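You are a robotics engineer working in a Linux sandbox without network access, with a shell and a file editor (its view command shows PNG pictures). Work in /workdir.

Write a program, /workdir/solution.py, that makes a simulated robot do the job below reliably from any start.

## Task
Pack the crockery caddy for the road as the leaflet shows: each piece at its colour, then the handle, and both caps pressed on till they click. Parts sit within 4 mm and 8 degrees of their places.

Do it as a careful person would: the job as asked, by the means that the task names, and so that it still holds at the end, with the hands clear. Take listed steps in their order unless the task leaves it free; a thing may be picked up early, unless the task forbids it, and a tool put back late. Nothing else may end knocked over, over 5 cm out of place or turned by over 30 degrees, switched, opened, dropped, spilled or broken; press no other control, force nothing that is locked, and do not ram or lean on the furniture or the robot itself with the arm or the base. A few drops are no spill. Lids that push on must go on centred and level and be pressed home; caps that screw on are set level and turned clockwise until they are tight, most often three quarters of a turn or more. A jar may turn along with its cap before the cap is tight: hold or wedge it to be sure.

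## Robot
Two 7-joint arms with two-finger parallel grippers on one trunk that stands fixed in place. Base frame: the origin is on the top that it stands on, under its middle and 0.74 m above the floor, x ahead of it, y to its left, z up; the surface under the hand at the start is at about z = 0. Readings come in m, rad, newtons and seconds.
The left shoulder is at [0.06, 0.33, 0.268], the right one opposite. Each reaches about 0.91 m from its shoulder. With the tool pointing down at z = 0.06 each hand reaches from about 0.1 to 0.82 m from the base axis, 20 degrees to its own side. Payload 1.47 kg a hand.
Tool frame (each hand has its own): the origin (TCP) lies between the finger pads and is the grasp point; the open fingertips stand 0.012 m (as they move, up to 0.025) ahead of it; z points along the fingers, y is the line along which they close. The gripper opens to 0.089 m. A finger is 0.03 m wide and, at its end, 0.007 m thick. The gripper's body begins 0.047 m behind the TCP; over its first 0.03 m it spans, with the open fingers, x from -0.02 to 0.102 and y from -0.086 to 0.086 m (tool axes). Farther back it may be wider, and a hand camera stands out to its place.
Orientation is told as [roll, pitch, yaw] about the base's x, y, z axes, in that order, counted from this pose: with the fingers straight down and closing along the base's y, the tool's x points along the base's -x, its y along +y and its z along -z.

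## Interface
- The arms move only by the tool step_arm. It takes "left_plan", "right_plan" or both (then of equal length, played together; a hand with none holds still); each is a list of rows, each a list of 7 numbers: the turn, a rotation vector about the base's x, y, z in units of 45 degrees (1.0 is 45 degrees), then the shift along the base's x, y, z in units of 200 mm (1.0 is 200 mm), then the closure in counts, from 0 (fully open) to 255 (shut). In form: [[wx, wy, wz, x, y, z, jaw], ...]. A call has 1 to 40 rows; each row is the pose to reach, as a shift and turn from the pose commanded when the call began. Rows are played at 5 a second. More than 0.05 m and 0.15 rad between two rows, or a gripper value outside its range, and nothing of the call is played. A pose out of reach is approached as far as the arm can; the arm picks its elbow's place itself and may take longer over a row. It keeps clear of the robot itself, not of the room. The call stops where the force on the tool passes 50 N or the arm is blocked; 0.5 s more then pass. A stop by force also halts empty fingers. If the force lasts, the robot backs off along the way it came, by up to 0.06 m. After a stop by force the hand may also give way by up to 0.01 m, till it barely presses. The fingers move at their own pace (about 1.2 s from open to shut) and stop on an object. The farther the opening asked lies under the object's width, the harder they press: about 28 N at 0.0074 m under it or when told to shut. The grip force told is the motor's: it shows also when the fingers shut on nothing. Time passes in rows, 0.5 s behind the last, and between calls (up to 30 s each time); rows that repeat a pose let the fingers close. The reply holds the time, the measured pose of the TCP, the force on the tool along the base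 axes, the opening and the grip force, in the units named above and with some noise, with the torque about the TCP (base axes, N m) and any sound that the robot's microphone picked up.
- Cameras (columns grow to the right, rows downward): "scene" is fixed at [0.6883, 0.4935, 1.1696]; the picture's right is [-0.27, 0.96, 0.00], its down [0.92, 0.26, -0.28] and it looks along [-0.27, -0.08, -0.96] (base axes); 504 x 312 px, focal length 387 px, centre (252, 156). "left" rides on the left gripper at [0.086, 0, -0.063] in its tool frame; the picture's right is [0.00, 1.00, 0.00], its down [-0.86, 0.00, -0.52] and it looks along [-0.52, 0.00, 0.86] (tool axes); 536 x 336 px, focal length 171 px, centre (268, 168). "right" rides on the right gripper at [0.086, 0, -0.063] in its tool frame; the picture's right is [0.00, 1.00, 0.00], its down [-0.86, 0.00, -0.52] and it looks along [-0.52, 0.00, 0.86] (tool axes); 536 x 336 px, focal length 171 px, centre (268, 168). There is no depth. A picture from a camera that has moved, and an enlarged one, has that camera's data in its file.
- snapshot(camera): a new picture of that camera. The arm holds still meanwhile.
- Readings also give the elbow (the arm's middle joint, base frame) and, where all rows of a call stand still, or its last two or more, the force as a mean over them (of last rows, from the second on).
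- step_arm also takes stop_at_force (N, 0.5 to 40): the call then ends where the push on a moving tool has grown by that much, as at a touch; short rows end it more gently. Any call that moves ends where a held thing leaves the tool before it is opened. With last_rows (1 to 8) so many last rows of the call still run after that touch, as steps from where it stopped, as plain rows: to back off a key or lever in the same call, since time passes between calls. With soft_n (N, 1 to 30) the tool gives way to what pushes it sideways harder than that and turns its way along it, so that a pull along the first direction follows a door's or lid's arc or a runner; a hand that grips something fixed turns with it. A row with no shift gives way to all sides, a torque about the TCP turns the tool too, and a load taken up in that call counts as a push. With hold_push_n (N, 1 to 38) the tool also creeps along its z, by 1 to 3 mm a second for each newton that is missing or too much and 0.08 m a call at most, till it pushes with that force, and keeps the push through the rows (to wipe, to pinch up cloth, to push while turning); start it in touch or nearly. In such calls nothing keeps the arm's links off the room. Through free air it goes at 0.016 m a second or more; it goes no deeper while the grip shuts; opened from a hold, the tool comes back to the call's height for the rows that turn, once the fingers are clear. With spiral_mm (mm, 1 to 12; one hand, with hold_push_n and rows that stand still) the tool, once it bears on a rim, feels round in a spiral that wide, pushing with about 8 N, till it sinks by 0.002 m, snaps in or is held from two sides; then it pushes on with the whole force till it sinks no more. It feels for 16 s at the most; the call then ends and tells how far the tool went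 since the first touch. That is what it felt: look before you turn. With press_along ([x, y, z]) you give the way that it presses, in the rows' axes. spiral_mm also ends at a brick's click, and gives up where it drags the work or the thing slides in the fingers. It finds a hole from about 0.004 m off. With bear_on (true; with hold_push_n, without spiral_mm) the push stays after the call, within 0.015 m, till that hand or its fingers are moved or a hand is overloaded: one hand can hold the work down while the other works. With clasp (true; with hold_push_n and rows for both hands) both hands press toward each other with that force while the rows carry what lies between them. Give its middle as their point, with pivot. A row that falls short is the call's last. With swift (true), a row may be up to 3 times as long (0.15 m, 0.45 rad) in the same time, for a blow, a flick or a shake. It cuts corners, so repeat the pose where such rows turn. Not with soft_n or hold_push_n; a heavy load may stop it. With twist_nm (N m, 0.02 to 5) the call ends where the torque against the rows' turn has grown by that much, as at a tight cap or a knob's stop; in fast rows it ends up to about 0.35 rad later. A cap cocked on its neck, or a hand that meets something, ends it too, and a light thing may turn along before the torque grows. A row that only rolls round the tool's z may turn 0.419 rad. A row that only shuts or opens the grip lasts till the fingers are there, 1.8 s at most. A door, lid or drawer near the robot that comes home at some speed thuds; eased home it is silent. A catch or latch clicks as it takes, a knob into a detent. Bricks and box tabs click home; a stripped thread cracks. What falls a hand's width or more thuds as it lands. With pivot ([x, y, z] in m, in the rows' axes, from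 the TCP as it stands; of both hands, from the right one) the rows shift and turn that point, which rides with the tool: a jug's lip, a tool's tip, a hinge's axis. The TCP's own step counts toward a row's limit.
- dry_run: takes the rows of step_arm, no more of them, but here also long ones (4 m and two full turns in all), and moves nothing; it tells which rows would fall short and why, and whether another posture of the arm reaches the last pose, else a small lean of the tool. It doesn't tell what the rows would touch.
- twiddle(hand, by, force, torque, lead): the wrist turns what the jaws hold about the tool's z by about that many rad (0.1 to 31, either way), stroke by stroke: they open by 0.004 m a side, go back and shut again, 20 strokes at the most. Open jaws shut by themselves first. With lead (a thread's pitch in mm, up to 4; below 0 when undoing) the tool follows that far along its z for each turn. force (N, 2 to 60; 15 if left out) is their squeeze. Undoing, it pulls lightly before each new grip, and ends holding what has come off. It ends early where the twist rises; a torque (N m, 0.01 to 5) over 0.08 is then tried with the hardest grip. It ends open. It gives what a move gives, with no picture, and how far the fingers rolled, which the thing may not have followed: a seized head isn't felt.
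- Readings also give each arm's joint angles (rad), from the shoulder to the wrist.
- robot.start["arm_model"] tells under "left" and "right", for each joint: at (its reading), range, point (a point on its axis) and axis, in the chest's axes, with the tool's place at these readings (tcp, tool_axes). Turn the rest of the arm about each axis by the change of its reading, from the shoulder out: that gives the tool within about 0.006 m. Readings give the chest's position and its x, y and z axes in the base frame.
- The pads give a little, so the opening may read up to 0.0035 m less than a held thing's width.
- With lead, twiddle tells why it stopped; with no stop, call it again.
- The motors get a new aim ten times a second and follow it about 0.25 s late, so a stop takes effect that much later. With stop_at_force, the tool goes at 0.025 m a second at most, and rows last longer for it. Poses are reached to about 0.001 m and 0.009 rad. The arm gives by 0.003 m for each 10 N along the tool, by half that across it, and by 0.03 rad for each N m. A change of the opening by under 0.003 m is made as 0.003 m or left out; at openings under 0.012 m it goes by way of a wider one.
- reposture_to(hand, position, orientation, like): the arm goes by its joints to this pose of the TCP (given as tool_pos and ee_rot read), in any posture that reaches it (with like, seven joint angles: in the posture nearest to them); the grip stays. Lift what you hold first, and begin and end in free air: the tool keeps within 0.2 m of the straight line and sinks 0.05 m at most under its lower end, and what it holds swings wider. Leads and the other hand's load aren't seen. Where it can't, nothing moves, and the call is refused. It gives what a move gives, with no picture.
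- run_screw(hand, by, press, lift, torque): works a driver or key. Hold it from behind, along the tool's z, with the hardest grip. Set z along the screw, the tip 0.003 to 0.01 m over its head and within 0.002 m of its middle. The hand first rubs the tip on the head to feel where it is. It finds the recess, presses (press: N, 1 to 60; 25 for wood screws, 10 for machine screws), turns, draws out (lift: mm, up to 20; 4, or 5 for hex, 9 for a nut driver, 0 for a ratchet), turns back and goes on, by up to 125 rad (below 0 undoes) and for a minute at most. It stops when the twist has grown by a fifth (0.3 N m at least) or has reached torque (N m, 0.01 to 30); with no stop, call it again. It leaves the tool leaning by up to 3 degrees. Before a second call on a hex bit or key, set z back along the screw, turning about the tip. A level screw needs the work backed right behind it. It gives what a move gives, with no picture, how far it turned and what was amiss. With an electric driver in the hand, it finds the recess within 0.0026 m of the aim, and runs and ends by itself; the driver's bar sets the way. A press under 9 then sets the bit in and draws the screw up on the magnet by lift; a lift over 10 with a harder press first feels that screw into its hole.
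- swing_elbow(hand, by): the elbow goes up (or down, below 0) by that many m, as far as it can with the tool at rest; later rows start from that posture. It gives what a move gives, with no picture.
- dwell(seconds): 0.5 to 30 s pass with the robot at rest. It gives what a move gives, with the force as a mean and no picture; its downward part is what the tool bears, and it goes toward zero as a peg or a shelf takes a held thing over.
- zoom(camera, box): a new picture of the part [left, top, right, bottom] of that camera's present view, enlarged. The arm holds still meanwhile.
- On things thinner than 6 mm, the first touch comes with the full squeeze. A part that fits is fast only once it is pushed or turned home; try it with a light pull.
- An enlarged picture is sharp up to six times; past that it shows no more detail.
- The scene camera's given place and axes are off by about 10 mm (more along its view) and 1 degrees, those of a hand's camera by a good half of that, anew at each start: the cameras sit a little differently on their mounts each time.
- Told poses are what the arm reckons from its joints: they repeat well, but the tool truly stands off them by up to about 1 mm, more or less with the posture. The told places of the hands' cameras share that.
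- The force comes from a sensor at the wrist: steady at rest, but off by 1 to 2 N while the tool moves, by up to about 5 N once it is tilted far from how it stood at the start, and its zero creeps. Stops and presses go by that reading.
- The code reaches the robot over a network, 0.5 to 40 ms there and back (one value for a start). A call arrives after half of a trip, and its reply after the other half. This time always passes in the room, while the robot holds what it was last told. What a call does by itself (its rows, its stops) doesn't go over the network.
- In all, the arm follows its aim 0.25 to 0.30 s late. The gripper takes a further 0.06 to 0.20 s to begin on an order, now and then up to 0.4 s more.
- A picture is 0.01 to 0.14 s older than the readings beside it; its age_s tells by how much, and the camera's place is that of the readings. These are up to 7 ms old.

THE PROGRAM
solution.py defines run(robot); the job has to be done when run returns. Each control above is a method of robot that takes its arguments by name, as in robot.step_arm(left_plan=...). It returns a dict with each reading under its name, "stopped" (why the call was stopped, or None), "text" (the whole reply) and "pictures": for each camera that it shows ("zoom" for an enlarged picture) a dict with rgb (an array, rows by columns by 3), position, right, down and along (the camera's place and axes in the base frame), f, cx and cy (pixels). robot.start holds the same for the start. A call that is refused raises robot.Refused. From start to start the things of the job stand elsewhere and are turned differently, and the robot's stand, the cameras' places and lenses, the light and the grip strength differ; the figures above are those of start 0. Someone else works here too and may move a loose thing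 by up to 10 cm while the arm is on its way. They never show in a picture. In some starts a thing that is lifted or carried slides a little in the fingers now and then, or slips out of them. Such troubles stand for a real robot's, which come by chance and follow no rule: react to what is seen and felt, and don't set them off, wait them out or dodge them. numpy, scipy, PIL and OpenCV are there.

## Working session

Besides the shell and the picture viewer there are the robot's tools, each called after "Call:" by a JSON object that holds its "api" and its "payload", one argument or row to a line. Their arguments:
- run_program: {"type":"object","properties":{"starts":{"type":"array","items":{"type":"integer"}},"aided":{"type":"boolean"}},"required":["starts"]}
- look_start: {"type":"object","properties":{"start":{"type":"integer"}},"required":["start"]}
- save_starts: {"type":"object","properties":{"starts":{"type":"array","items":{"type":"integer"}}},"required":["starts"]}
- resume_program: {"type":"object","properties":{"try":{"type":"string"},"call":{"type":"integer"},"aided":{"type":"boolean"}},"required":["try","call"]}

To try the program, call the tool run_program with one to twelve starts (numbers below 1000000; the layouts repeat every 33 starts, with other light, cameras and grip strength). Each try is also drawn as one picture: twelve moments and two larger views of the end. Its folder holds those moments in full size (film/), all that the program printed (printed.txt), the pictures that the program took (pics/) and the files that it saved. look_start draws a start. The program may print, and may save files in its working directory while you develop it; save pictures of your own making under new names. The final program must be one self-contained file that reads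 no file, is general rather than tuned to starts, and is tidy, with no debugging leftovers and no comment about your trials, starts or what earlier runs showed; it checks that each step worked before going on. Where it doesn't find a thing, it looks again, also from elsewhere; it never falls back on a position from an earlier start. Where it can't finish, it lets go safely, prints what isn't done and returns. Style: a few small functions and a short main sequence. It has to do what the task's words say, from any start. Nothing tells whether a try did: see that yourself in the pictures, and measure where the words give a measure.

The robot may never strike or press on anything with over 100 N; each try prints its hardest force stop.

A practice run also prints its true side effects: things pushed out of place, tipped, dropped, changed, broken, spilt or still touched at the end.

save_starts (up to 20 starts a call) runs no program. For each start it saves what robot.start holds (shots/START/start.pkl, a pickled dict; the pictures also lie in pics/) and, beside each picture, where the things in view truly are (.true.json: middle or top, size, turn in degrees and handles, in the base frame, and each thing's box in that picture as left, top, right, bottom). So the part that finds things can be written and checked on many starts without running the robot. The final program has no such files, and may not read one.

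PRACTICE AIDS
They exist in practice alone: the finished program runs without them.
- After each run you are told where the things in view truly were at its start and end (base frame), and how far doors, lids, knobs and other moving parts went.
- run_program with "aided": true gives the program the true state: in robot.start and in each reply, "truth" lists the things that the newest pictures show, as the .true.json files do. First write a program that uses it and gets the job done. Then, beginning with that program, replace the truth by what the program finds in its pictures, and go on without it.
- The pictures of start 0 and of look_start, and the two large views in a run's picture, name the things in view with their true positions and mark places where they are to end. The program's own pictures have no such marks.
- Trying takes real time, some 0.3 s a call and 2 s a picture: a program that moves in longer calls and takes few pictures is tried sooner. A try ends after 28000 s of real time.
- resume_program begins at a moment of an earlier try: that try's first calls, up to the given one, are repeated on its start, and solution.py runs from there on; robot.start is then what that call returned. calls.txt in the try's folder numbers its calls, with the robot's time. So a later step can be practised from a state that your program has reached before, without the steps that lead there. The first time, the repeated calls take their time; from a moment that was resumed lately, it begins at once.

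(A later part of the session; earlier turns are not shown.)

Call:
{"api": "run_program", "payload": {
  "starts": [22,27,28,29,30,31,32,199,201,202,205]
}}

```text
start 22: the program ran to its end; ended at 1179 s after 930 calls; force stops 0; side effects: none; picture: runs/027_start22/film.png
truly, at the start (base frame, m): red picnic plate middle [0.297, -0.008, 0.089], turned 96.0 degrees; red picnic cup middle [0.2, 0.563, 0.043], turned 174.0 degrees; red egg cup middle [0.437, 0.033, 0.019], turned -97.0 degrees; red picnic spoon middle [0.363, 0.498, 0.073], turned 70.0 degrees; yellow picnic plate middle [0.305, -0.08, 0.089], turned 96.0 degrees; yellow picnic cup middle [0.383, 0.83, 0.043], turned 119.0 degrees; yellow egg cup middle [0.461, -0.043, 0.019], turned 91.0 degrees; yellow picnic spoon middle [0.278, 0.562, 0.073], turned -166.0 degrees; green picnic plate middle [0.293, 0.028, 0.089], turned 96.0 degrees; green picnic cup middle [0.121, 0.436, 0.043], turned 131.0 degrees; green egg cup middle [0.502, -0.148, 0.019], turned 74.0 degrees; green picnic spoon middle [0.185, 0.692, 0.073], turned 177.0 degrees; blue picnic plate middle [0.301, -0.044, 0.089], turned 96.0 degrees; blue picnic cup middle [0.342, 0.669, 0.043], turned -175.0 degrees; blue egg cup middle [0.508, 0.045, 0.019], turned -171.0 degrees; blue picnic spoon middle [0.494, 0.501, 0.073], turned -96.0 degrees
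truly, at the end (base frame, m): red picnic plate middle [0.269, 0.244, 0.092], turned 178.0 degrees; red picnic cup middle [0.219, 0.174, 0.051], turned -58.0 degrees; red egg cup middle [0.423, 0.175, 0.027], turned -129.0 degrees; red picnic spoon middle [0.379, 0.245, 0.081], turned 90.0 degrees; yellow picnic plate middle [0.268, 0.28, 0.092], turned 180.0 degrees; yellow picnic cup middle [0.294, 0.174, 0.051], turned 122.0 degrees; yellow egg cup middle [0.365, 0.175, 0.027], turned 100.0 degrees; yellow picnic spoon middle [0.379, 0.282, 0.081], turned 90.0 degrees; green picnic plate middle [0.268, 0.316, 0.092], turned 177.0 degrees; green picnic cup middle [0.294, 0.426, 0.051], turned 71.0 degrees; green egg cup middle [0.365, 0.425, 0.027], turned 13.0 degrees; green picnic spoon middle [0.379, 0.317, 0.081], turned 91.0 degrees; blue picnic plate middle [0.269, 0.352, 0.092], turned 173.0 degrees; blue picnic cup middle [0.218, 0.426, 0.051], turned -76.0 degrees; blue egg cup middle [0.424, 0.424, 0.027], turned -123.0 degrees; blue picnic spoon middle [0.379, 0.355, 0.081], turned 90.0 degrees
not done: nothing
real s 1830 cpu s 194 MB 402

start 27: the program ran to its end; ended at 1179 s after 942 calls; force stops 0; side effects: none; picture: runs/027_start27/film.png
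truly, at the start (base frame, m): red picnic plate middle [0.268, 0.003, 0.089], turned 85.0 degrees; red picnic cup middle [0.211, 0.841, 0.043], turned -22.0 degrees; red egg cup middle [0.222, -0.17, 0.019], turned -161.0 degrees; red picnic spoon middle [0.335, 0.714, 0.073], turned 130.0 degrees; yellow picnic plate middle [0.261, -0.069, 0.089], turned 85.0 degrees; yellow picnic cup middle [0.336, 0.543, 0.043], turned -115.0 degrees; yellow egg cup middle [0.492, -0.058, 0.019], turned -156.0 degrees; yellow picnic spoon middle [0.525, 0.433, 0.073], turned -26.0 degrees; green picnic plate middle [0.271, 0.039, 0.089], turned 85.0 degrees; green picnic cup middle [0.315, 0.633, 0.043], turned 0.0 degrees; green egg cup middle [0.344, -0.149, 0.019], turned 113.0 degrees; green picnic spoon middle [0.254, 0.56, 0.073], turned -167.0 degrees; blue picnic plate middle [0.264, -0.033, 0.089], turned 85.0 degrees; blue picnic cup middle [0.403, 0.769, 0.043], turned -176.0 degrees; blue egg cup middle [0.418, -0.081, 0.019], turned 170.0 degrees; blue picnic spoon middle [0.484, 0.62, 0.073], turned 21.0 degrees
truly, at the end (base frame, m): red picnic plate middle [0.267, 0.244, 0.092], turned 179.0 degrees; red picnic cup middle [0.22, 0.175, 0.051], turned -139.0 degrees; red egg cup middle [0.424, 0.176, 0.027], turned -103.0 degrees; red picnic spoon middle [0.379, 0.246, 0.081], turned 91.0 degrees; yellow picnic plate middle [0.267, 0.28, 0.092], turned 179.0 degrees; yellow picnic cup middle [0.294, 0.174, 0.051], turned -94.0 degrees; yellow egg cup middle [0.365, 0.175, 0.027], turned 172.0 degrees; yellow picnic spoon middle [0.379, 0.282, 0.081], turned 90.0 degrees; green picnic plate middle [0.268, 0.317, 0.092], turned -174.0 degrees; green picnic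 cup middle [0.294, 0.426, 0.051], turned 82.0 degrees; green egg cup middle [0.365, 0.426, 0.027], turned -127.0 degrees; green picnic spoon middle [0.379, 0.318, 0.081], turned 91.0 degrees; blue picnic plate middle [0.268, 0.352, 0.092], turned 178.0 degrees; blue picnic cup middle [0.219, 0.427, 0.051], turned -67.0 degrees; blue egg cup middle [0.423, 0.424, 0.027], turned 146.0 degrees; blue picnic spoon middle [0.379, 0.355, 0.081], turned 90.0 degrees
not done: nothing
real s 1841 cpu s 187 MB 402

start 28: the program ran to its end; ended at 1402 s after 1169 calls; force stops 0; side effects: none; picture: runs/027_start28/film.png
truly, at the start (base frame, m): red picnic plate middle [0.207, 0.022, 0.089], turned 117.0 degrees; red picnic cup middle [0.269, 0.71, 0.043], turned -167.0 degrees; red picnic spoon middle [0.364, 0.737, 0.073], turned -67.0 degrees; yellow picnic plate middle [0.24, -0.042, 0.089], turned 117.0 degrees; yellow picnic cup middle [0.35, 0.577, 0.043], turned -27.0 degrees; yellow egg cup middle [0.289, -0.168, 0.019], turned 53.0 degrees; yellow picnic spoon middle [0.221, 0.784, 0.073], turned -49.0 degrees; green picnic plate middle [0.19, 0.054, 0.089], turned 117.0 degrees; green picnic cup middle [0.12, 0.458, 0.043], turned -64.0 degrees; green egg cup middle [0.415, 0.045, 0.019], turned 152.0 degrees; green picnic spoon middle [0.25, 0.62, 0.073], turned 26.0 degrees; blue picnic plate middle [0.223, -0.01, 0.089], turned 117.0 degrees; blue picnic cup middle [0.355, 0.843, 0.043], turned -88.0 degrees; blue egg cup middle [0.42, -0.088, 0.019], turned 60.0 degrees; blue picnic spoon middle [0.496, 0.703, 0.073], turned -66.0 degrees; salt pot middle [0.466, 0.763, 0.031], turned -18.0 degrees
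truly, at the end (base frame, m): red picnic plate middle [0.267, 0.244, 0.092], turned 179.0 degrees; red picnic cup middle [0.218, 0.174, 0.051], turned -66.0 degrees; red egg cup middle [0.424, 0.176, 0.027], turned -105.0 degrees; red picnic spoon middle [0.378, 0.246, 0.081], turned 90.0 degrees; yellow picnic plate middle [0.268, 0.28, 0.092], turned 179.0 degrees; yellow picnic cup middle [0.294, 0.175, 0.051], turned -21.0 degrees; yellow egg cup middle [0.366, 0.174, 0.027], turned 67.0 degrees; yellow picnic spoon middle [0.378, 0.282, 0.081], turned 90.0 degrees; green picnic plate middle [0.268, 0.316, 0.092], turned 179.0 degrees; green picnic cup middle [0.293, 0.425, 0.051], turned -112.0 degrees; green egg cup middle [0.365, 0.425, 0.027], turned -160.0 degrees; green picnic spoon middle [0.379, 0.318, 0.081], turned 91.0 degrees; blue picnic plate middle [0.27, 0.352, 0.092], turned 179.0 degrees; blue picnic cup middle [0.219, 0.425, 0.051], turned -116.0 degrees; blue egg cup middle [0.423, 0.426, 0.027], turned 130.0 degrees; blue picnic spoon middle [0.378, 0.355, 0.081], turned 90.0 degrees
red plate: a plate is not where it was
green plate: it does not sit right
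red cup: it slipped out of the fingers
not done: nothing
real s 2138 cpu s 284 MB 453

start 29: the program ran to its end; ended at 1228 s after 968 calls; force stops 0; side effects: none; picture: runs/027_start29/film.png
truly, at the start (base frame, m): red picnic plate middle [0.202, 0.036, 0.089], turned 75.0 degrees; red picnic cup middle [0.35, 0.711, 0.043], turned 15.0 degrees; red egg cup middle [0.362, 0.034, 0.019], turned 124.0 degrees; red picnic spoon middle [0.295, 0.778, 0.073], turned 43.0 degrees; yellow picnic plate middle [0.183, -0.034, 0.089], turned 75.0 degrees; yellow picnic cup middle [0.449, 0.775, 0.043], turned -106.0 degrees; yellow egg cup middle [0.136, -0.13, 0.019], turned 75.0 degrees; yellow picnic spoon middle [0.23, 0.573, 0.073], turned 162.0 degrees; green picnic plate middle [0.211, 0.071, 0.089], turned 75.0 degrees; green picnic cup middle [0.269, 0.841, 0.043], turned -3.0 degrees; green egg cup middle [0.241, -0.21, 0.019], turned 27.0 degrees; green picnic spoon middle [0.173, 0.557, 0.073], turned 38.0 degrees; blue picnic plate middle [0.192, 0.001, 0.089], turned 75.0 degrees; blue picnic cup middle [0.501, 0.609, 0.043], turned -92.0 degrees; blue egg cup middle [0.489, 0.03, 0.019], turned -133.0 degrees; blue picnic spoon middle [0.348, 0.522, 0.073], turned -9.0 degrees
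truly, at the end (base frame, m): red picnic plate middle [0.269, 0.244, 0.092], turned 179.0 degrees; red picnic cup middle [0.218, 0.175, 0.051], turned -29.0 degrees; red egg cup middle [0.424, 0.175, 0.027], turned 123.0 degrees; red picnic spoon middle [0.379, 0.245, 0.081], turned 90.0 degrees; yellow picnic plate middle [0.268, 0.28, 0.092], turned 179.0 degrees; yellow picnic cup middle [0.294, 0.174, 0.051], turned -104.0 degrees; yellow egg cup middle [0.364, 0.175, 0.027], turned 57.0 degrees; yellow picnic spoon middle [0.379, 0.283, 0.081], turned 90.0 degrees; green picnic plate middle [0.268, 0.316, 0.092], turned 178.0 degrees; green picnic cup middle [0.294, 0.426, 0.051], turned -90.0 degrees; green egg cup middle [0.366, 0.425, 0.027], turned 16.0 degrees; green picnic spoon middle [0.378, 0.318, 0.081], turned 90.0 degrees; blue picnic plate middle [0.269, 0.352, 0.092], turned 179.0 degrees; blue picnic cup middle [0.22, 0.426, 0.051], turned 32.0 degrees; blue egg cup middle [0.424, 0.425, 0.027], turned -73.0 degrees; blue picnic spoon middle [0.379, 0.355, 0.081], turned 90.0 degrees
not done: nothing
real s 1906 cpu s 193 MB 401

start 30: the program ran to its end; ended at 1186 s after 920 calls; force stops 0; side effects: none; picture: runs/027_start30/film.png
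truly, at the start (base frame, m): red picnic plate middle [0.234, 0.015, 0.089], turned 68.0 degrees; red picnic cup middle [0.195, 0.734, 0.043], turned 163.0 degrees; red egg cup middle [0.47, -0.036, 0.019], turned -92.0 degrees; red picnic spoon middle [0.448, 0.739, 0.073], turned 118.0 degrees; yellow picnic plate middle [0.206, -0.052, 0.089], turned 68.0 degrees; yellow picnic cup middle [0.193, 0.634, 0.043], turned 28.0 degrees; yellow egg cup middle [0.458, 0.06, 0.019], turned -75.0 degrees; yellow picnic spoon middle [0.2, 0.817, 0.073], turned -147.0 degrees; green picnic plate middle [0.247, 0.048, 0.089], turned 68.0 degrees; green picnic cup middle [0.324, 0.521, 0.043], turned -98.0 degrees; green egg cup middle [0.348, -0.195, 0.019], turned -148.0 degrees; green picnic spoon middle [0.31, 0.748, 0.073], turned 17.0 degrees; blue picnic plate middle [0.22, -0.018, 0.089], turned 68.0 degrees; blue picnic cup middle [0.303, 0.635, 0.043], turned 114.0 degrees; blue egg cup middle [0.506, 0.18, 0.019], turned -107.0 degrees; blue picnic spoon middle [0.377, 0.739, 0.073], turned 17.0 degrees
truly, at the end (base frame, m): red picnic plate middle [0.268, 0.244, 0.092], turned 178.0 degrees; red picnic cup middle [0.22, 0.176, 0.051], turned -154.0 degrees; red egg cup middle [0.424, 0.176, 0.027], turned -22.0 degrees; red picnic spoon middle [0.379, 0.245, 0.081], turned 91.0 degrees; yellow picnic plate middle [0.267, 0.281, 0.092], turned -172.0 degrees; yellow picnic cup middle [0.293, 0.175, 0.051], turned -115.0 degrees; yellow egg cup middle [0.366, 0.175, 0.027], turned -45.0 degrees; yellow picnic spoon middle [0.379, 0.283, 0.081], turned 90.0 degrees; green picnic plate middle [0.267, 0.316, 0.092], turned 176.0 degrees; green picnic cup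 middle [0.293, 0.426, 0.051], turned -133.0 degrees; green egg cup middle [0.365, 0.426, 0.027], turned -142.0 degrees; green picnic spoon middle [0.379, 0.317, 0.081], turned 90.0 degrees; blue picnic plate middle [0.268, 0.352, 0.092], turned 179.0 degrees; blue picnic cup middle [0.219, 0.426, 0.051], turned -122.0 degrees; blue egg cup middle [0.423, 0.425, 0.027], turned -78.0 degrees; blue picnic spoon middle [0.379, 0.354, 0.081], turned 90.0 degrees
not done: nothing
real s 1797 cpu s 190 MB 402

start 31: the program ran to its end; ended at 1251 s after 993 calls; force stops 0; side effects: none; picture: runs/027_start31/film.png
truly, at the start (base frame, m): red picnic plate middle [0.192, -0.02, 0.089], turned 117.0 degrees; red picnic cup middle [0.33, 0.629, 0.043], turned -156.0 degrees; red egg cup middle [0.46, 0.052, 0.019], turned -86.0 degrees; red picnic spoon middle [0.476, 0.525, 0.073], turned 11.0 degrees; yellow picnic plate middle [0.224, -0.084, 0.089], turned 117.0 degrees; yellow picnic cup middle [0.5, 0.665, 0.043], turned -93.0 degrees; yellow egg cup middle [0.525, -0.051, 0.019], turned 105.0 degrees; yellow picnic spoon middle [0.484, 0.422, 0.073], turned -12.0 degrees; green picnic plate middle [0.175, 0.012, 0.089], turned 117.0 degrees; green picnic cup middle [0.208, 0.522, 0.043], turned -11.0 degrees; green egg cup middle [0.457, -0.17, 0.019], turned 110.0 degrees; green picnic spoon middle [0.206, 0.761, 0.073], turned -176.0 degrees; blue picnic plate middle [0.208, -0.052, 0.089], turned 117.0 degrees; blue picnic cup middle [0.358, 0.808, 0.043], turned -52.0 degrees; blue egg cup middle [0.389, 0.005, 0.019], turned 153.0 degrees; blue picnic spoon middle [0.521, 0.511, 0.073], turned -179.0 degrees
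truly, at the end (base frame, m): red picnic plate middle [0.267, 0.244, 0.092], turned 179.0 degrees; red picnic cup middle [0.22, 0.176, 0.051], turned -1.0 degrees; red egg cup middle [0.423, 0.176, 0.027], turned 19.0 degrees; red picnic spoon middle [0.379, 0.246, 0.081], turned 90.0 degrees; yellow picnic plate middle [0.267, 0.28, 0.092], turned 178.0 degrees; yellow picnic cup middle [0.293, 0.175, 0.051], turned -108.0 degrees; yellow egg cup middle [0.365, 0.174, 0.027], turned 54.0 degrees; yellow picnic spoon middle [0.379, 0.282, 0.081], turned 90.0 degrees; green picnic plate middle [0.267, 0.316, 0.092], turned 179.0 degrees; green picnic cup middle [0.293, 0.425, 0.051], turned -29.0 degrees; green egg cup middle [0.366, 0.425, 0.027], turned 85.0 degrees; green picnic spoon middle [0.378, 0.319, 0.081], turned 90.0 degrees; blue picnic plate middle [0.268, 0.352, 0.092], turned 179.0 degrees; blue picnic cup middle [0.22, 0.426, 0.051], turned 85.0 degrees; blue egg cup middle [0.423, 0.426, 0.027], turned -49.0 degrees; blue picnic spoon middle [0.378, 0.354, 0.081], turned 90.0 degrees
blue plate: it does not sit right
not done: nothing
real s 1908 cpu s 193 MB 401

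start 32: the program ran to its end; ended at 1480 s after 1261 calls; force stops 0; side effects: none; picture: runs/027_start32/film.png
truly, at the start (base frame, m): red picnic plate middle [0.212, 0.036, 0.089], turned 102.0 degrees; red picnic cup middle [0.237, 0.56, 0.043], turned 5.0 degrees; red egg cup middle [0.501, -0.13, 0.019], turned 25.0 degrees; red picnic spoon middle [0.092, 0.529, 0.073], turned 34.0 degrees; yellow picnic plate middle [0.227, -0.034, 0.089], turned 102.0 degrees; yellow picnic cup middle [0.33, 0.546, 0.043], turned -20.0 degrees; yellow egg cup middle [0.247, -0.187, 0.019], turned 155.0 degrees; yellow picnic spoon middle [0.252, 0.756, 0.073], turned -154.0 degrees; green picnic plate middle [0.205, 0.072, 0.089], turned 102.0 degrees; green picnic cup middle [0.514, 0.595, 0.043], turned -124.0 degrees; green egg cup middle [0.416, -0.019, 0.019], turned -27.0 degrees; green picnic spoon middle [0.393, 0.727, 0.073], turned 180.0 degrees; blue picnic plate middle [0.219, 0.001, 0.089], turned 102.0 degrees; blue picnic cup middle [0.288, 0.675, 0.043], turned 11.0 degrees; blue egg cup middle [0.38, -0.114, 0.019], turned -96.0 degrees; blue picnic spoon middle [0.484, 0.766, 0.073], turned -143.0 degrees
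truly, at the end (base frame, m): red picnic plate middle [0.267, 0.244, 0.092], turned 179.0 degrees; red picnic cup middle [0.218, 0.174, 0.051], turned 123.0 degrees; red egg cup middle [0.423, 0.175, 0.027], turned -6.0 degrees; red picnic spoon middle [0.378, 0.246, 0.081], turned 90.0 degrees; yellow picnic plate middle [0.269, 0.28, 0.092], turned 175.0 degrees; yellow picnic cup middle [0.294, 0.174, 0.051], turned -42.0 degrees; yellow egg cup middle [0.365, 0.175, 0.027], turned 155.0 degrees; yellow picnic spoon middle [0.378, 0.282, 0.081], turned 90.0 degrees; green picnic plate middle [0.268, 0.316, 0.092], turned 2.0 degrees; green picnic cup middle [0.292, 0.424, 0.051], turned -62.0 degrees; green egg cup middle [0.364, 0.425, 0.027], turned -35.0 degrees; green picnic spoon middle [0.379, 0.318, 0.081], turned 90.0 degrees; blue picnic plate middle [0.266, 0.352, 0.092], turned 177.0 degrees; blue picnic cup middle [0.219, 0.426, 0.051], turned -127.0 degrees; blue egg cup middle [0.422, 0.425, 0.027], turned -34.0 degrees; blue picnic spoon middle [0.379, 0.354, 0.081], turned 90.0 degrees
green plate: it slipped out of the fingers
green plate: it does not sit right
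green plate: it slipped out of the fingers
green plate: it does not sit right
yellow spoon: it does not sit right
not done: nothing
real s 2177 cpu s 243 MB 402

start 199: the program ran to its end; ended at 1337 s after 1103 calls; force stops 0; side effects: none; picture: runs/027_start199/film.png
truly, at the start (base frame, m): red picnic plate middle [0.251, 0.033, 0.089], turned 100.0 degrees; red picnic cup middle [0.511, 0.67, 0.043], turned -115.0 degrees; red egg cup middle [0.435, 0.087, 0.019], turned 92.0 degrees; red picnic spoon middle [0.508, 0.603, 0.073], turned -83.0 degrees; yellow picnic plate middle [0.264, -0.038, 0.089], turned 100.0 degrees; yellow picnic cup middle [0.326, 0.544, 0.043], turned 108.0 degrees; yellow egg cup middle [0.445, -0.084, 0.019], turned -7.0 degrees; yellow picnic spoon middle [0.196, 0.512, 0.073], turned 169.0 degrees; green picnic plate middle [0.245, 0.069, 0.089], turned 100.0 degrees; green picnic cup middle [0.29, 0.695, 0.043], turned -13.0 degrees; green egg cup middle [0.394, -0.188, 0.019], turned 40.0 degrees; green picnic spoon middle [0.252, 0.607, 0.073], turned 36.0 degrees; blue picnic plate middle [0.258, -0.002, 0.089], turned 100.0 degrees; blue picnic cup middle [0.411, 0.8, 0.043], turned -107.0 degrees; blue egg cup middle [0.402, -0.005, 0.019], turned -87.0 degrees; blue picnic spoon middle [0.38, 0.638, 0.073], turned 92.0 degrees
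truly, at the end (base frame, m): red picnic plate middle [0.269, 0.244, 0.092], turned 179.0 degrees; red picnic cup middle [0.219, 0.176, 0.051], turned 54.0 degrees; red egg cup middle [0.422, 0.175, 0.027], turned 160.0 degrees; red picnic spoon middle [0.377, 0.246, 0.081], turned 90.0 degrees; yellow picnic plate middle [0.269, 0.28, 0.092], turned 178.0 degrees; yellow picnic cup middle [0.293, 0.175, 0.051], turned 83.0 degrees; yellow egg cup middle [0.364, 0.175, 0.027], turned 4.0 degrees; yellow picnic spoon middle [0.378, 0.283, 0.081], turned 90.0 degrees; green picnic plate middle [0.269, 0.316, 0.092], turned 178.0 degrees; green picnic cup middle [0.292, 0.426, 0.051], turned -66.0 degrees; green egg cup middle [0.365, 0.425, 0.027], turned 26.0 degrees; green picnic spoon middle [0.379, 0.317, 0.081], turned 90.0 degrees; blue picnic plate middle [0.27, 0.352, 0.092], turned 179.0 degrees; blue picnic cup middle [0.218, 0.424, 0.051], turned -55.0 degrees; blue egg cup middle [0.423, 0.425, 0.027], turned -89.0 degrees; blue picnic spoon middle [0.379, 0.355, 0.081], turned 91.0 degrees
left cap: test: not pressed
not done: nothing
real s 2041 cpu s 223 MB 402

start 201: the program ran to its end; ended at 1334 s after 1086 calls; force stops 0; side effects: none; picture: runs/027_start201/film.png
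truly, at the start (base frame, m): red picnic plate middle [0.273, 0.038, 0.089], turned 99.0 degrees; red picnic cup middle [0.22, 0.809, 0.043], turned 1.0 degrees; red egg cup middle [0.509, -0.129, 0.019], turned 152.0 degrees; red picnic spoon middle [0.518, 0.469, 0.073], turned 109.0 degrees; yellow picnic plate middle [0.284, -0.033, 0.089], turned 99.0 degrees; yellow picnic cup middle [0.336, 0.59, 0.043], turned 51.0 degrees; yellow egg cup middle [0.472, 0.022, 0.019], turned 112.0 degrees; yellow picnic spoon middle [0.543, 0.661, 0.073], turned -143.0 degrees; green picnic plate middle [0.268, 0.074, 0.089], turned 99.0 degrees; green picnic cup middle [0.392, 0.79, 0.043], turned -40.0 degrees; green egg cup middle [0.282, -0.147, 0.019], turned 19.0 degrees; green picnic spoon middle [0.188, 0.559, 0.073], turned 111.0 degrees; blue picnic plate middle [0.279, 0.003, 0.089], turned 99.0 degrees; blue picnic cup middle [0.212, 0.698, 0.043], turned 22.0 degrees; blue egg cup middle [0.475, -0.053, 0.019], turned 148.0 degrees; blue picnic spoon middle [0.327, 0.699, 0.073], turned -49.0 degrees
truly, at the end (base frame, m): red picnic plate middle [0.267, 0.244, 0.092], turned 178.0 degrees; red picnic cup middle [0.22, 0.176, 0.051], turned -139.0 degrees; red egg cup middle [0.423, 0.176, 0.027], turned -177.0 degrees; red picnic spoon middle [0.378, 0.245, 0.081], turned 90.0 degrees; yellow picnic plate middle [0.267, 0.28, 0.092], turned 179.0 degrees; yellow picnic cup middle [0.293, 0.176, 0.051], turned 16.0 degrees; yellow egg cup middle [0.366, 0.174, 0.027], turned 29.0 degrees; yellow picnic spoon middle [0.379, 0.281, 0.081], turned 90.0 degrees; green picnic plate middle [0.267, 0.316, 0.092], turned 179.0 degrees; green picnic cup middle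 [0.293, 0.426, 0.051], turned 0.0 degrees; green egg cup middle [0.364, 0.426, 0.027], turned 91.0 degrees; green picnic spoon middle [0.378, 0.317, 0.081], turned 90.0 degrees; blue picnic plate middle [0.267, 0.352, 0.092], turned 178.0 degrees; blue picnic cup middle [0.218, 0.425, 0.051], turned -19.0 degrees; blue egg cup middle [0.423, 0.425, 0.027], turned 167.0 degrees; blue picnic spoon middle [0.379, 0.354, 0.081], turned 90.0 degrees
left cap: test: not pressed
not done: nothing
real s 1999 cpu s 222 MB 402

start 202: the program ran to its end; ended at 1566 s after 1318 calls; force stops 0; side effects: none; picture: runs/027_start202/film.png
truly, at the start (base frame, m): red picnic plate middle [0.251, -0.009, 0.089], turned 81.0 degrees; red picnic cup middle [0.203, 0.69, 0.043], turned 57.0 degrees; red egg cup middle [0.033, 0.114, 0.019], turned -14.0 degrees; red picnic spoon middle [0.345, 0.722, 0.073], turned -72.0 degrees; yellow picnic plate middle [0.24, -0.08, 0.089], turned 81.0 degrees; yellow picnic cup middle [0.462, 0.691, 0.043], turned 173.0 degrees; yellow egg cup middle [0.447, -0.178, 0.019], turned -124.0 degrees; yellow picnic spoon middle [0.461, 0.582, 0.073], turned 96.0 degrees; green picnic plate middle [0.256, 0.027, 0.089], turned 81.0 degrees; green picnic cup middle [0.289, 0.524, 0.043], turned 112.0 degrees; green egg cup middle [0.446, 0.035, 0.019], turned -26.0 degrees; green picnic spoon middle [0.003, 0.492, 0.073], turned -6.0 degrees; blue picnic plate middle [0.245, -0.045, 0.089], turned 81.0 degrees; blue picnic cup middle [0.19, 0.588, 0.043], turned 53.0 degrees; blue egg cup middle [0.46, 0.163, 0.019], turned 157.0 degrees; blue picnic spoon middle [0.282, 0.795, 0.073], turned 59.0 degrees
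truly, at the end (base frame, m): red picnic plate middle [0.228, 0.234, 0.092], turned 172.0 degrees; red picnic cup middle [0.172, 0.17, 0.051], turned 179.0 degrees; red egg cup middle [0.376, 0.154, 0.027], turned -39.0 degrees; red picnic spoon middle [0.336, 0.227, 0.081], turned 85.0 degrees; yellow picnic plate middle [0.229, 0.27, 0.092], turned 174.0 degrees; yellow picnic cup middle [0.247, 0.163, 0.051], turned 103.0 degrees; yellow egg cup middle [0.317, 0.158, 0.027], turned -156.0 degrees; yellow picnic spoon middle [0.339, 0.264, 0.081], turned 86.0 degrees; green picnic plate middle [0.232, 0.306, 0.092], turned 174.0 degrees; green picnic cup middle [0.263, 0.413, 0.051], turned 153.0 degrees; green egg cup middle [0.337, 0.406, 0.027], turned 25.0 degrees; green picnic spoon middle [0.341, 0.298, 0.081], turned 86.0 degrees; blue picnic plate middle [0.234, 0.342, 0.092], turned -180.0 degrees; blue picnic cup middle [0.191, 0.419, 0.051], turned 69.0 degrees; blue egg cup middle [0.395, 0.402, 0.027], turned 123.0 degrees; blue picnic spoon middle [0.344, 0.336, 0.081], turned 86.0 degrees
blue cup: the fingers did not close on it
green spoon: there is no room to set it down
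left cap: test: not pressed
not done: nothing
real s 2317 cpu s 246 MB 401

start 205: the program ran to its end; ended at 1659 s after 1407 calls; force stops 0; side effects: none; picture: runs/027_start205/film.png
truly, at the start (base frame, m): red picnic plate middle [0.292, -0.014, 0.089], turned 76.0 degrees; red picnic cup middle [0.217, 0.615, 0.043], turned 79.0 degrees; red egg cup middle [0.461, -0.123, 0.019], turned 112.0 degrees; red picnic spoon middle [0.498, 0.72, 0.073], turned 52.0 degrees; yellow picnic plate middle [0.275, -0.084, 0.089], turned 76.0 degrees; yellow picnic cup middle [0.325, 0.622, 0.043], turned 46.0 degrees; yellow egg cup middle [0.269, -0.206, 0.019], turned 62.0 degrees; yellow picnic spoon middle [0.153, 0.523, 0.073], turned 40.0 degrees; green picnic plate middle [0.301, 0.021, 0.089], turned 76.0 degrees; green picnic cup middle [0.256, 0.492, 0.043], turned 71.0 degrees; green egg cup middle [0.498, -0.048, 0.019], turned 67.0 degrees; green picnic spoon middle [0.309, 0.751, 0.073], turned 156.0 degrees; blue picnic plate middle [0.284, -0.049, 0.089], turned 76.0 degrees; blue picnic cup middle [0.165, 0.742, 0.043], turned 144.0 degrees; blue egg cup middle [0.385, -0.254, 0.019], turned -23.0 degrees; blue picnic spoon middle [0.358, 0.75, 0.073], turned -50.0 degrees
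truly, at the end (base frame, m): red picnic plate middle [0.267, 0.194, 0.092], turned 178.0 degrees; red picnic cup middle [0.221, 0.126, 0.051], turned -134.0 degrees; red egg cup middle [0.423, 0.125, 0.027], turned -146.0 degrees; red picnic spoon middle [0.378, 0.195, 0.081], turned 90.0 degrees; yellow picnic plate middle [0.266, 0.23, 0.092], turned 175.0 degrees; yellow picnic cup middle [0.292, 0.125, 0.051], turned 10.0 degrees; yellow egg cup middle [0.366, 0.125, 0.027], turned 34.0 degrees; yellow picnic spoon middle [0.379, 0.232, 0.081], turned 90.0 degrees; green picnic plate middle [0.268, 0.266, 0.092], turned 178.0 degrees; green picnic cup middle [0.292, 0.376, 0.051], turned 90.0 degrees; green egg cup middle [0.365, 0.374, 0.027], turned 60.0 degrees; green picnic spoon middle [0.379, 0.268, 0.081], turned 90.0 degrees; blue picnic plate middle [0.267, 0.302, 0.092], turned 179.0 degrees; blue picnic cup middle [0.217, 0.375, 0.051], turned 103.0 degrees; blue egg cup middle [0.422, 0.375, 0.027], turned -75.0 degrees; blue picnic spoon middle [0.379, 0.304, 0.081], turned 91.0 degrees
red spoon: it slipped out of the fingers
salt pot: it slipped out of the fingers
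left cap: test: not pressed
not done: nothing
real s 2541 cpu s 387 MB 833
```

```bash
cd /workdir; for s in 22 199 201 202 205; do echo "== $s"; awk '/FORCED|green cup [0-9]/{c=9} c>0{print; c--}' runs/027_start$s/notes.txt | grep "FORCED\|tilt\|width\|TAKEN\|TROUBLE\|down" | cut -c1-100 | awk '{$1="";printf "%s;",$0} END{print ""}' | sed 's/  */ /g' | cut -c1-1500; done; echo; grep -B12 -A8 "no room to set" runs/027_start202/notes.txt | cut -c1-150
```

```text
== 22
 green cup 20.899 left tilt -29.181; width 9.200 7.000 [0.500 -0.300 -0.400]; down [0.9 -0.0 2.7] [1.4 -0.4 -0.8];
== 199
 FORCED red cup; red cup 11.565 left tilt -19.455; width 9.300 7.000 [-0.200 -0.300 0.000]; hold [-0.6 -1.4 0.3] 1.752 [0.338 0.330] [0.594 0.586] TAKEN; FORCED blue cup; blue cup 13.613 left tilt -38.903; width 10.900 7.000 [-0.200 -0.100 0.100]; hold [0.3 -1.8 0.2] 2.497 [0.409 0.408] [0.678 0.709] TAKEN; FORCED yellow cup; yellow cup 11.043 left tilt -19.455; width 9.600 7.000 [-0.400 -0.600 0.100]; FORCED green cup; green cup 11.162 left tilt -19.455; width 9.600 7.000 [-0.300 -0.500 0.300]; hold [0.7 -2.5 -0.3] 2.625 [0.423 0.457] [0.562 0.622] TAKEN; down [1.5 -0.4 -1.0] [2.4 -1.0 0.9]; FORCED right cap; right cap 13.487 left tilt 28.648; width 22.900 22.800 [-0.400 -0.600 0.100]; hold [0.8 -0.1 2.6] 0.000 [0.440 0.358] [0.608 0.587] TAKEN; down [0.9 0.2 13.0] [-0.1 -0.8 1.0]; FORCED left cap; left cap 13.474 left tilt 28.648; width 22.900 22.800 [-0.200 -0.600 0.400]; down [0.2 0.9 9.8] [-1.1 0.1 1.0];
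== 201
 FORCED red cup; red cup 11.362 left tilt -29.181; width 10.500 7.000 [0.3 -0.4 1.4]; hold [-1.2 -1.3 -0.0] 1.458 [0.405 0.354] [0.573 0.597] TAKEN; FORCED blue cup; blue cup 11.673 left tilt -29.181; width 10.500 7.000 [-0.3 -0.3 1.2]; hold [2.6 -1.8 -0.3] 2.430 [0.388 0.427] [0.615 0.692] TAKEN; FORCED yellow cup; yellow cup 10.956 left tilt -19.455; width 8.600 7.000 [0.900 0.100 0.900]; FORCED green cup; green cup 11.100 left tilt -19.455; width 9.400 7.000 [0.800 -0.400 0.900]; hold [1.2 -2.0 0.0] 2.275 [0.453 0.481] [0.607 0.629] TAKEN; down [0.8 -0.0 4.3] [1.6 -0.6 0.3]; FORCED right cap; right cap 13.545 left tilt 28.648; width 22.600 22.800 [0.200 -0.500 0.800]; hold [-1.0 -0.5 1.8] 0.000 [0.366 0.391] [0.723 0.753] TAKEN; down [0.5 0.3 10.7] [0.500 -0.500 0.500]; FORCED left cap; left cap 11.813 left tilt 28.648; width 22.600 22.800 [1.2 -0.3 0.6]; hold [-1.0 -0.5 -0.2] 0.000 [0.504 0.490] [0.707 0.732] TAKEN; down [-0.304 0.224 0.820] [0.2 -0.6 1.1];
== 202
 FORCED red cup; red cup 11.943 left tilt -29.181; width 9.900 7.000 [0.5 1.4 -0.1]; hold [-0.6 4.9 -0.9] 4.018 [0.264 0.257] [0.552 0.609] TAKEN; FORCED blue cup; blue cup 12.350 left tilt -38.903; width 11.200 7.000 [-1.4 -1.3 0.2]; TROUBLE blue cup the fingers did not close on it; FORCED yellow cup; yellow cup 11.172 left tilt -19.455; width 9.600 7.000 [-1.4 -0.6 0.3]; hold [-0.756 -0.731 0.016] 1.593 [0.618 0.474] [0.751 0.629] TAKEN; FORCED green cup; green cup 11.442 left tilt -29.181; width 10.400 7.000 [-1.6 -0.9 0.7]; hold [-0.1 -3.2 -1.0] 2.997 [0.316 0.393] [0.585 0.604] TAKEN; FORCED right cap; right cap 11.384 left tilt 28.648; width 22.400 22.800 [-1.9 -1.1 0.9]; down [-0.2 -0.8 1.6] [-1.5 0.2 1.6]; FORCED left cap; left cap 15.357 left tilt 28.648; width 22.900 22.800 [-1.1 -0.1 -0.3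]; down [0.1 0.5 9.1] [-0.900 0.300 -0.400];
== 205
 FORCED red cup; red cup 11.471 left tilt -19.455; width 8.400 7.000 [0.500 -0.400 0.000]; hold [1.0 3.3 -1.4] 2.937 [0.317 0.432] [0.558 0.576] TAKEN; FORCED blue cup; blue cup 12.421 left tilt -29.181; width 10.100 7.000 [0.200 -0.500 0.000]; hold [0.379 -0.861 0.210] 0.000 [0.304 0.434] [0.503 0.555] TAKEN; hold [1.6 -2.1 0.5] 1.990 [0.503 0.555] [0.636 0.683] TAKEN; FORCED yellow cup; yellow cup 10.973 left tilt -19.455; width 8.700 7.000 [0.200 -0.400 0.000]; FORCED green cup; green cup 11.168 left tilt -29.181; width 9.100 7.000 [0.300 -0.700 0.100]; hold [0.4 -2.2 0.1] 2.453 [0.409 0.427] [0.644 0.650] TAKEN; down [0.816 0.618 -0.686] [0.200 -0.800 0.400]; FORCED right cap; right cap 12.760 left tilt 28.648; width 22.800 22.800 [0.500 -0.600 0.100]; down [-0.0 -0.4 8.9] [0.200 0.100 0.400]; FORCED left cap; left cap 14.158 left tilt 28.648; width 22.800 22.800 [0.400 -0.400 0.000]; hold [-0.3 -0.6 -1.2] 0.000 [0.495 0.499] [0.666 0.685] TAKEN; down [0.810 0.471 0.663] [0.800 -0.700 0.700];

 711   there yellow spoon [-0.876 -0.102 -0.670] 0.820
 714   width 7.500 7.000 [-1.2 -1.2 -0.4]
 716   bias [-0.724 -0.258 0.576] [0.020 -0.171 -0.000] 0.734
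 716   low [35, 47, 52, 42, 93]
 728   hold [0.092 -0.213 -0.153] 0.000 [0.594 0.640] [0.650 0.659] 
 728   hold [0.471 -0.033 -0.374] 0.233 [0.594 0.640] [0.647 0.681] 
 728   caddy [0.101 0.136 0.623] 0.730
 731   down [-0.935 0.184 0.014] [-1.6 -1.2 0.4]
 734 green spoon 8.589 left tilt 9.740
 745   there green spoon [-0.232 -0.220 0.270] 0.650
 748   width 7.500 7.000 [-0.400 -0.300 -0.600]
 750   bias [-0.216 0.175 0.006] [-0.231 0.022 0.000] 0.679
 750 TROUBLE green spoon there is no room to set it down
 750   low [86, 86]
 759   hold [-0.099 0.043 0.444] 0.000 [0.679 0.716] [0.717 0.709] 
 759   hold [-0.189 0.075 0.478] 0.072 [0.679 0.716] [0.718 0.713] 
 762   down [0.1 0.4 3.0] [-0.400 -0.500 0.100]
 850   there leaflet [-0.417 0.789 0.000] 0.570
 850   there spoon stand [-0.157 -0.032 0.002] 0.819
 850   there green spoon [0.384 0.143 0.740] 0.691
 850   there blue spoon [-0.268 -0.091 -0.570] 0.732
```

View /workdir/runs/027_start32/film.png

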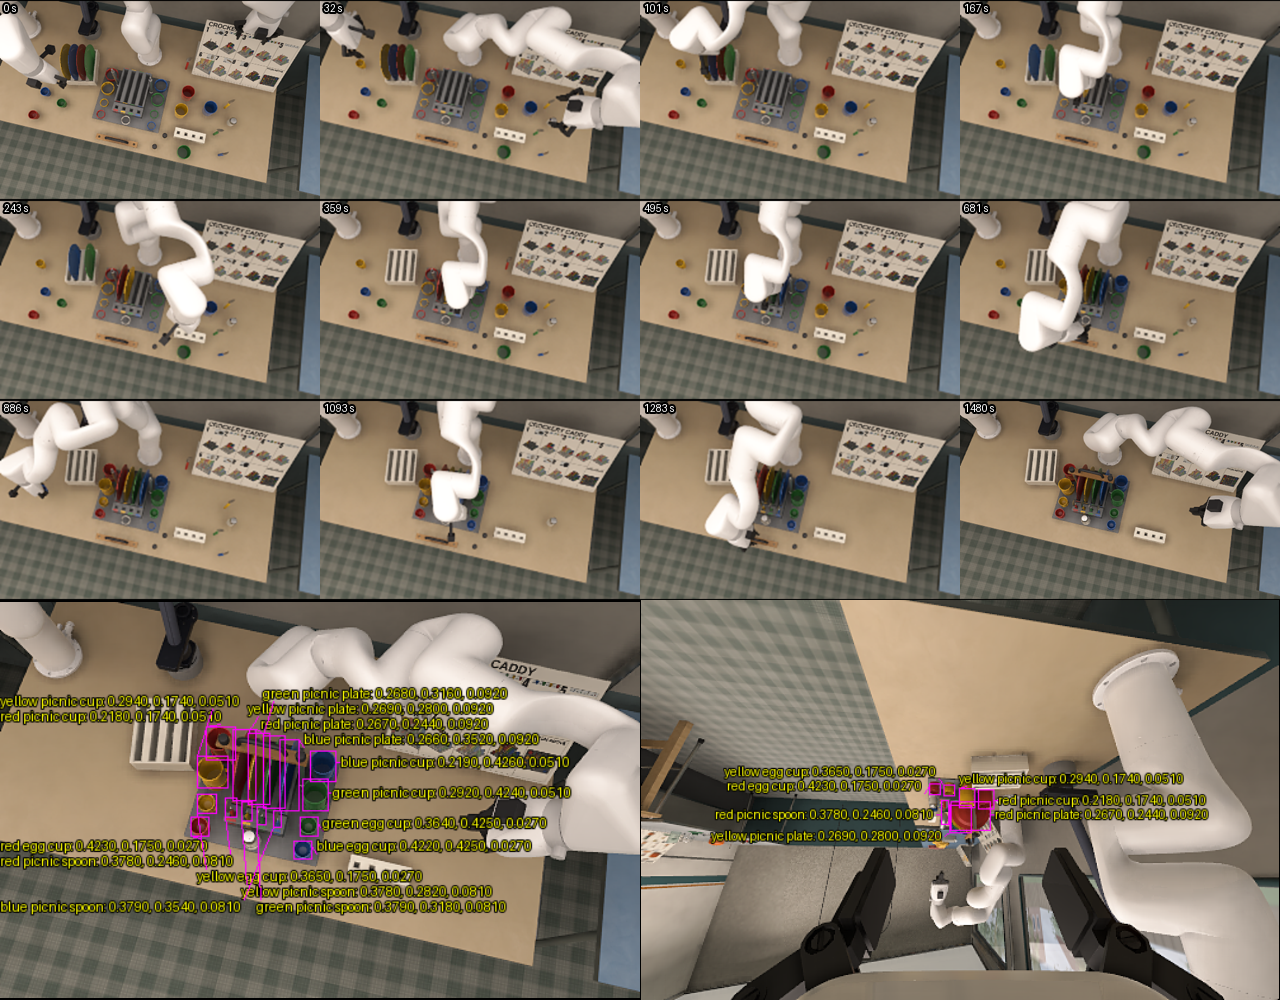

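```bash
cd /workdir; ls; wc -l src/*.py; cat build.sh
```

```text
ba.py
bench.py
build.sh
caddy_fit.pkl
cal16.pkl
devlib.py
e1.py
e2.py
e3.py
e4.py
ed.py
ev.py
falls.py
fit2.py
fit3.py
fit4.py
fit5.py
fit6.py
fit7.py
fit8.py
fit9.py
fit_caddy.py
holds.py
jolt.py
kin.py
kin_test.py
lab.py
logs.py
mkhold.py
mkresume.py
mont.py
ov.py
pick.py
pics
plates.py
pp.py
rect.py
rel.py
replay.py
runs
score.py
selfd.py
selfd2.py
selfd3.py
sh.py
shots
showlog.py
slides.py
slips.py
solution.py
src
src_010
src_011
src_012
src_013
src_017
src_018
src_019
src_020
src_021
src_022
src_023
src_024
src_025
src_026
src_027
start0
state.py
stats.py
t.py
t10.py
t11.py
t12.py
t13.py
t14.py
t15.py
t16.py
t17.py
t18.py
t19.py
t2.py
t20.py
t21.py
t22.py
t23.py
t24.py
t25.py
t26.py
t27.py
t28.py
t3.py
t30.py
t31.py
t32.py
t33.py
t34.py
t35.py
t36.py
t37.py
t38.py
t39.py
t3a.txt
t4.py
t40.py
t41.py
t42.py
t43.py
t44.py
t45.py
t46.py
t47.py
t48.py
t49.py
t5.py
t50.py
t51.py
t52.py
t53.py
t54.py
t55.py
t56.py
t57.py
t6.py
t7.py
t7a.txt
t8.py
t8a.txt
t9.py
tr.py
track.py
v
vis.py
worlds.py
  105 src/a_geometry.py
  238 src/b_shapes.py
  160 src/c_arm.py
  329 src/d_vision.py
   38 src/dev.py
  237 src/e_plan.py
  622 src/f_cell.py
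   45 src/x_drop.py
   23 src/x_grips.py
   18 src/x_survey.py
 1815 total
#!/bin/bash
cd /workdir
if [ "$1" = final ]; then cat src/[a-f]_*.py | grep -v '^ *note(' > solution.py; else cat src/[a-f]_*.py src/dev.py > solution.py; fi
python -c "import ast;ast.parse(open('solution.py').read())" && wc -l solution.py
```

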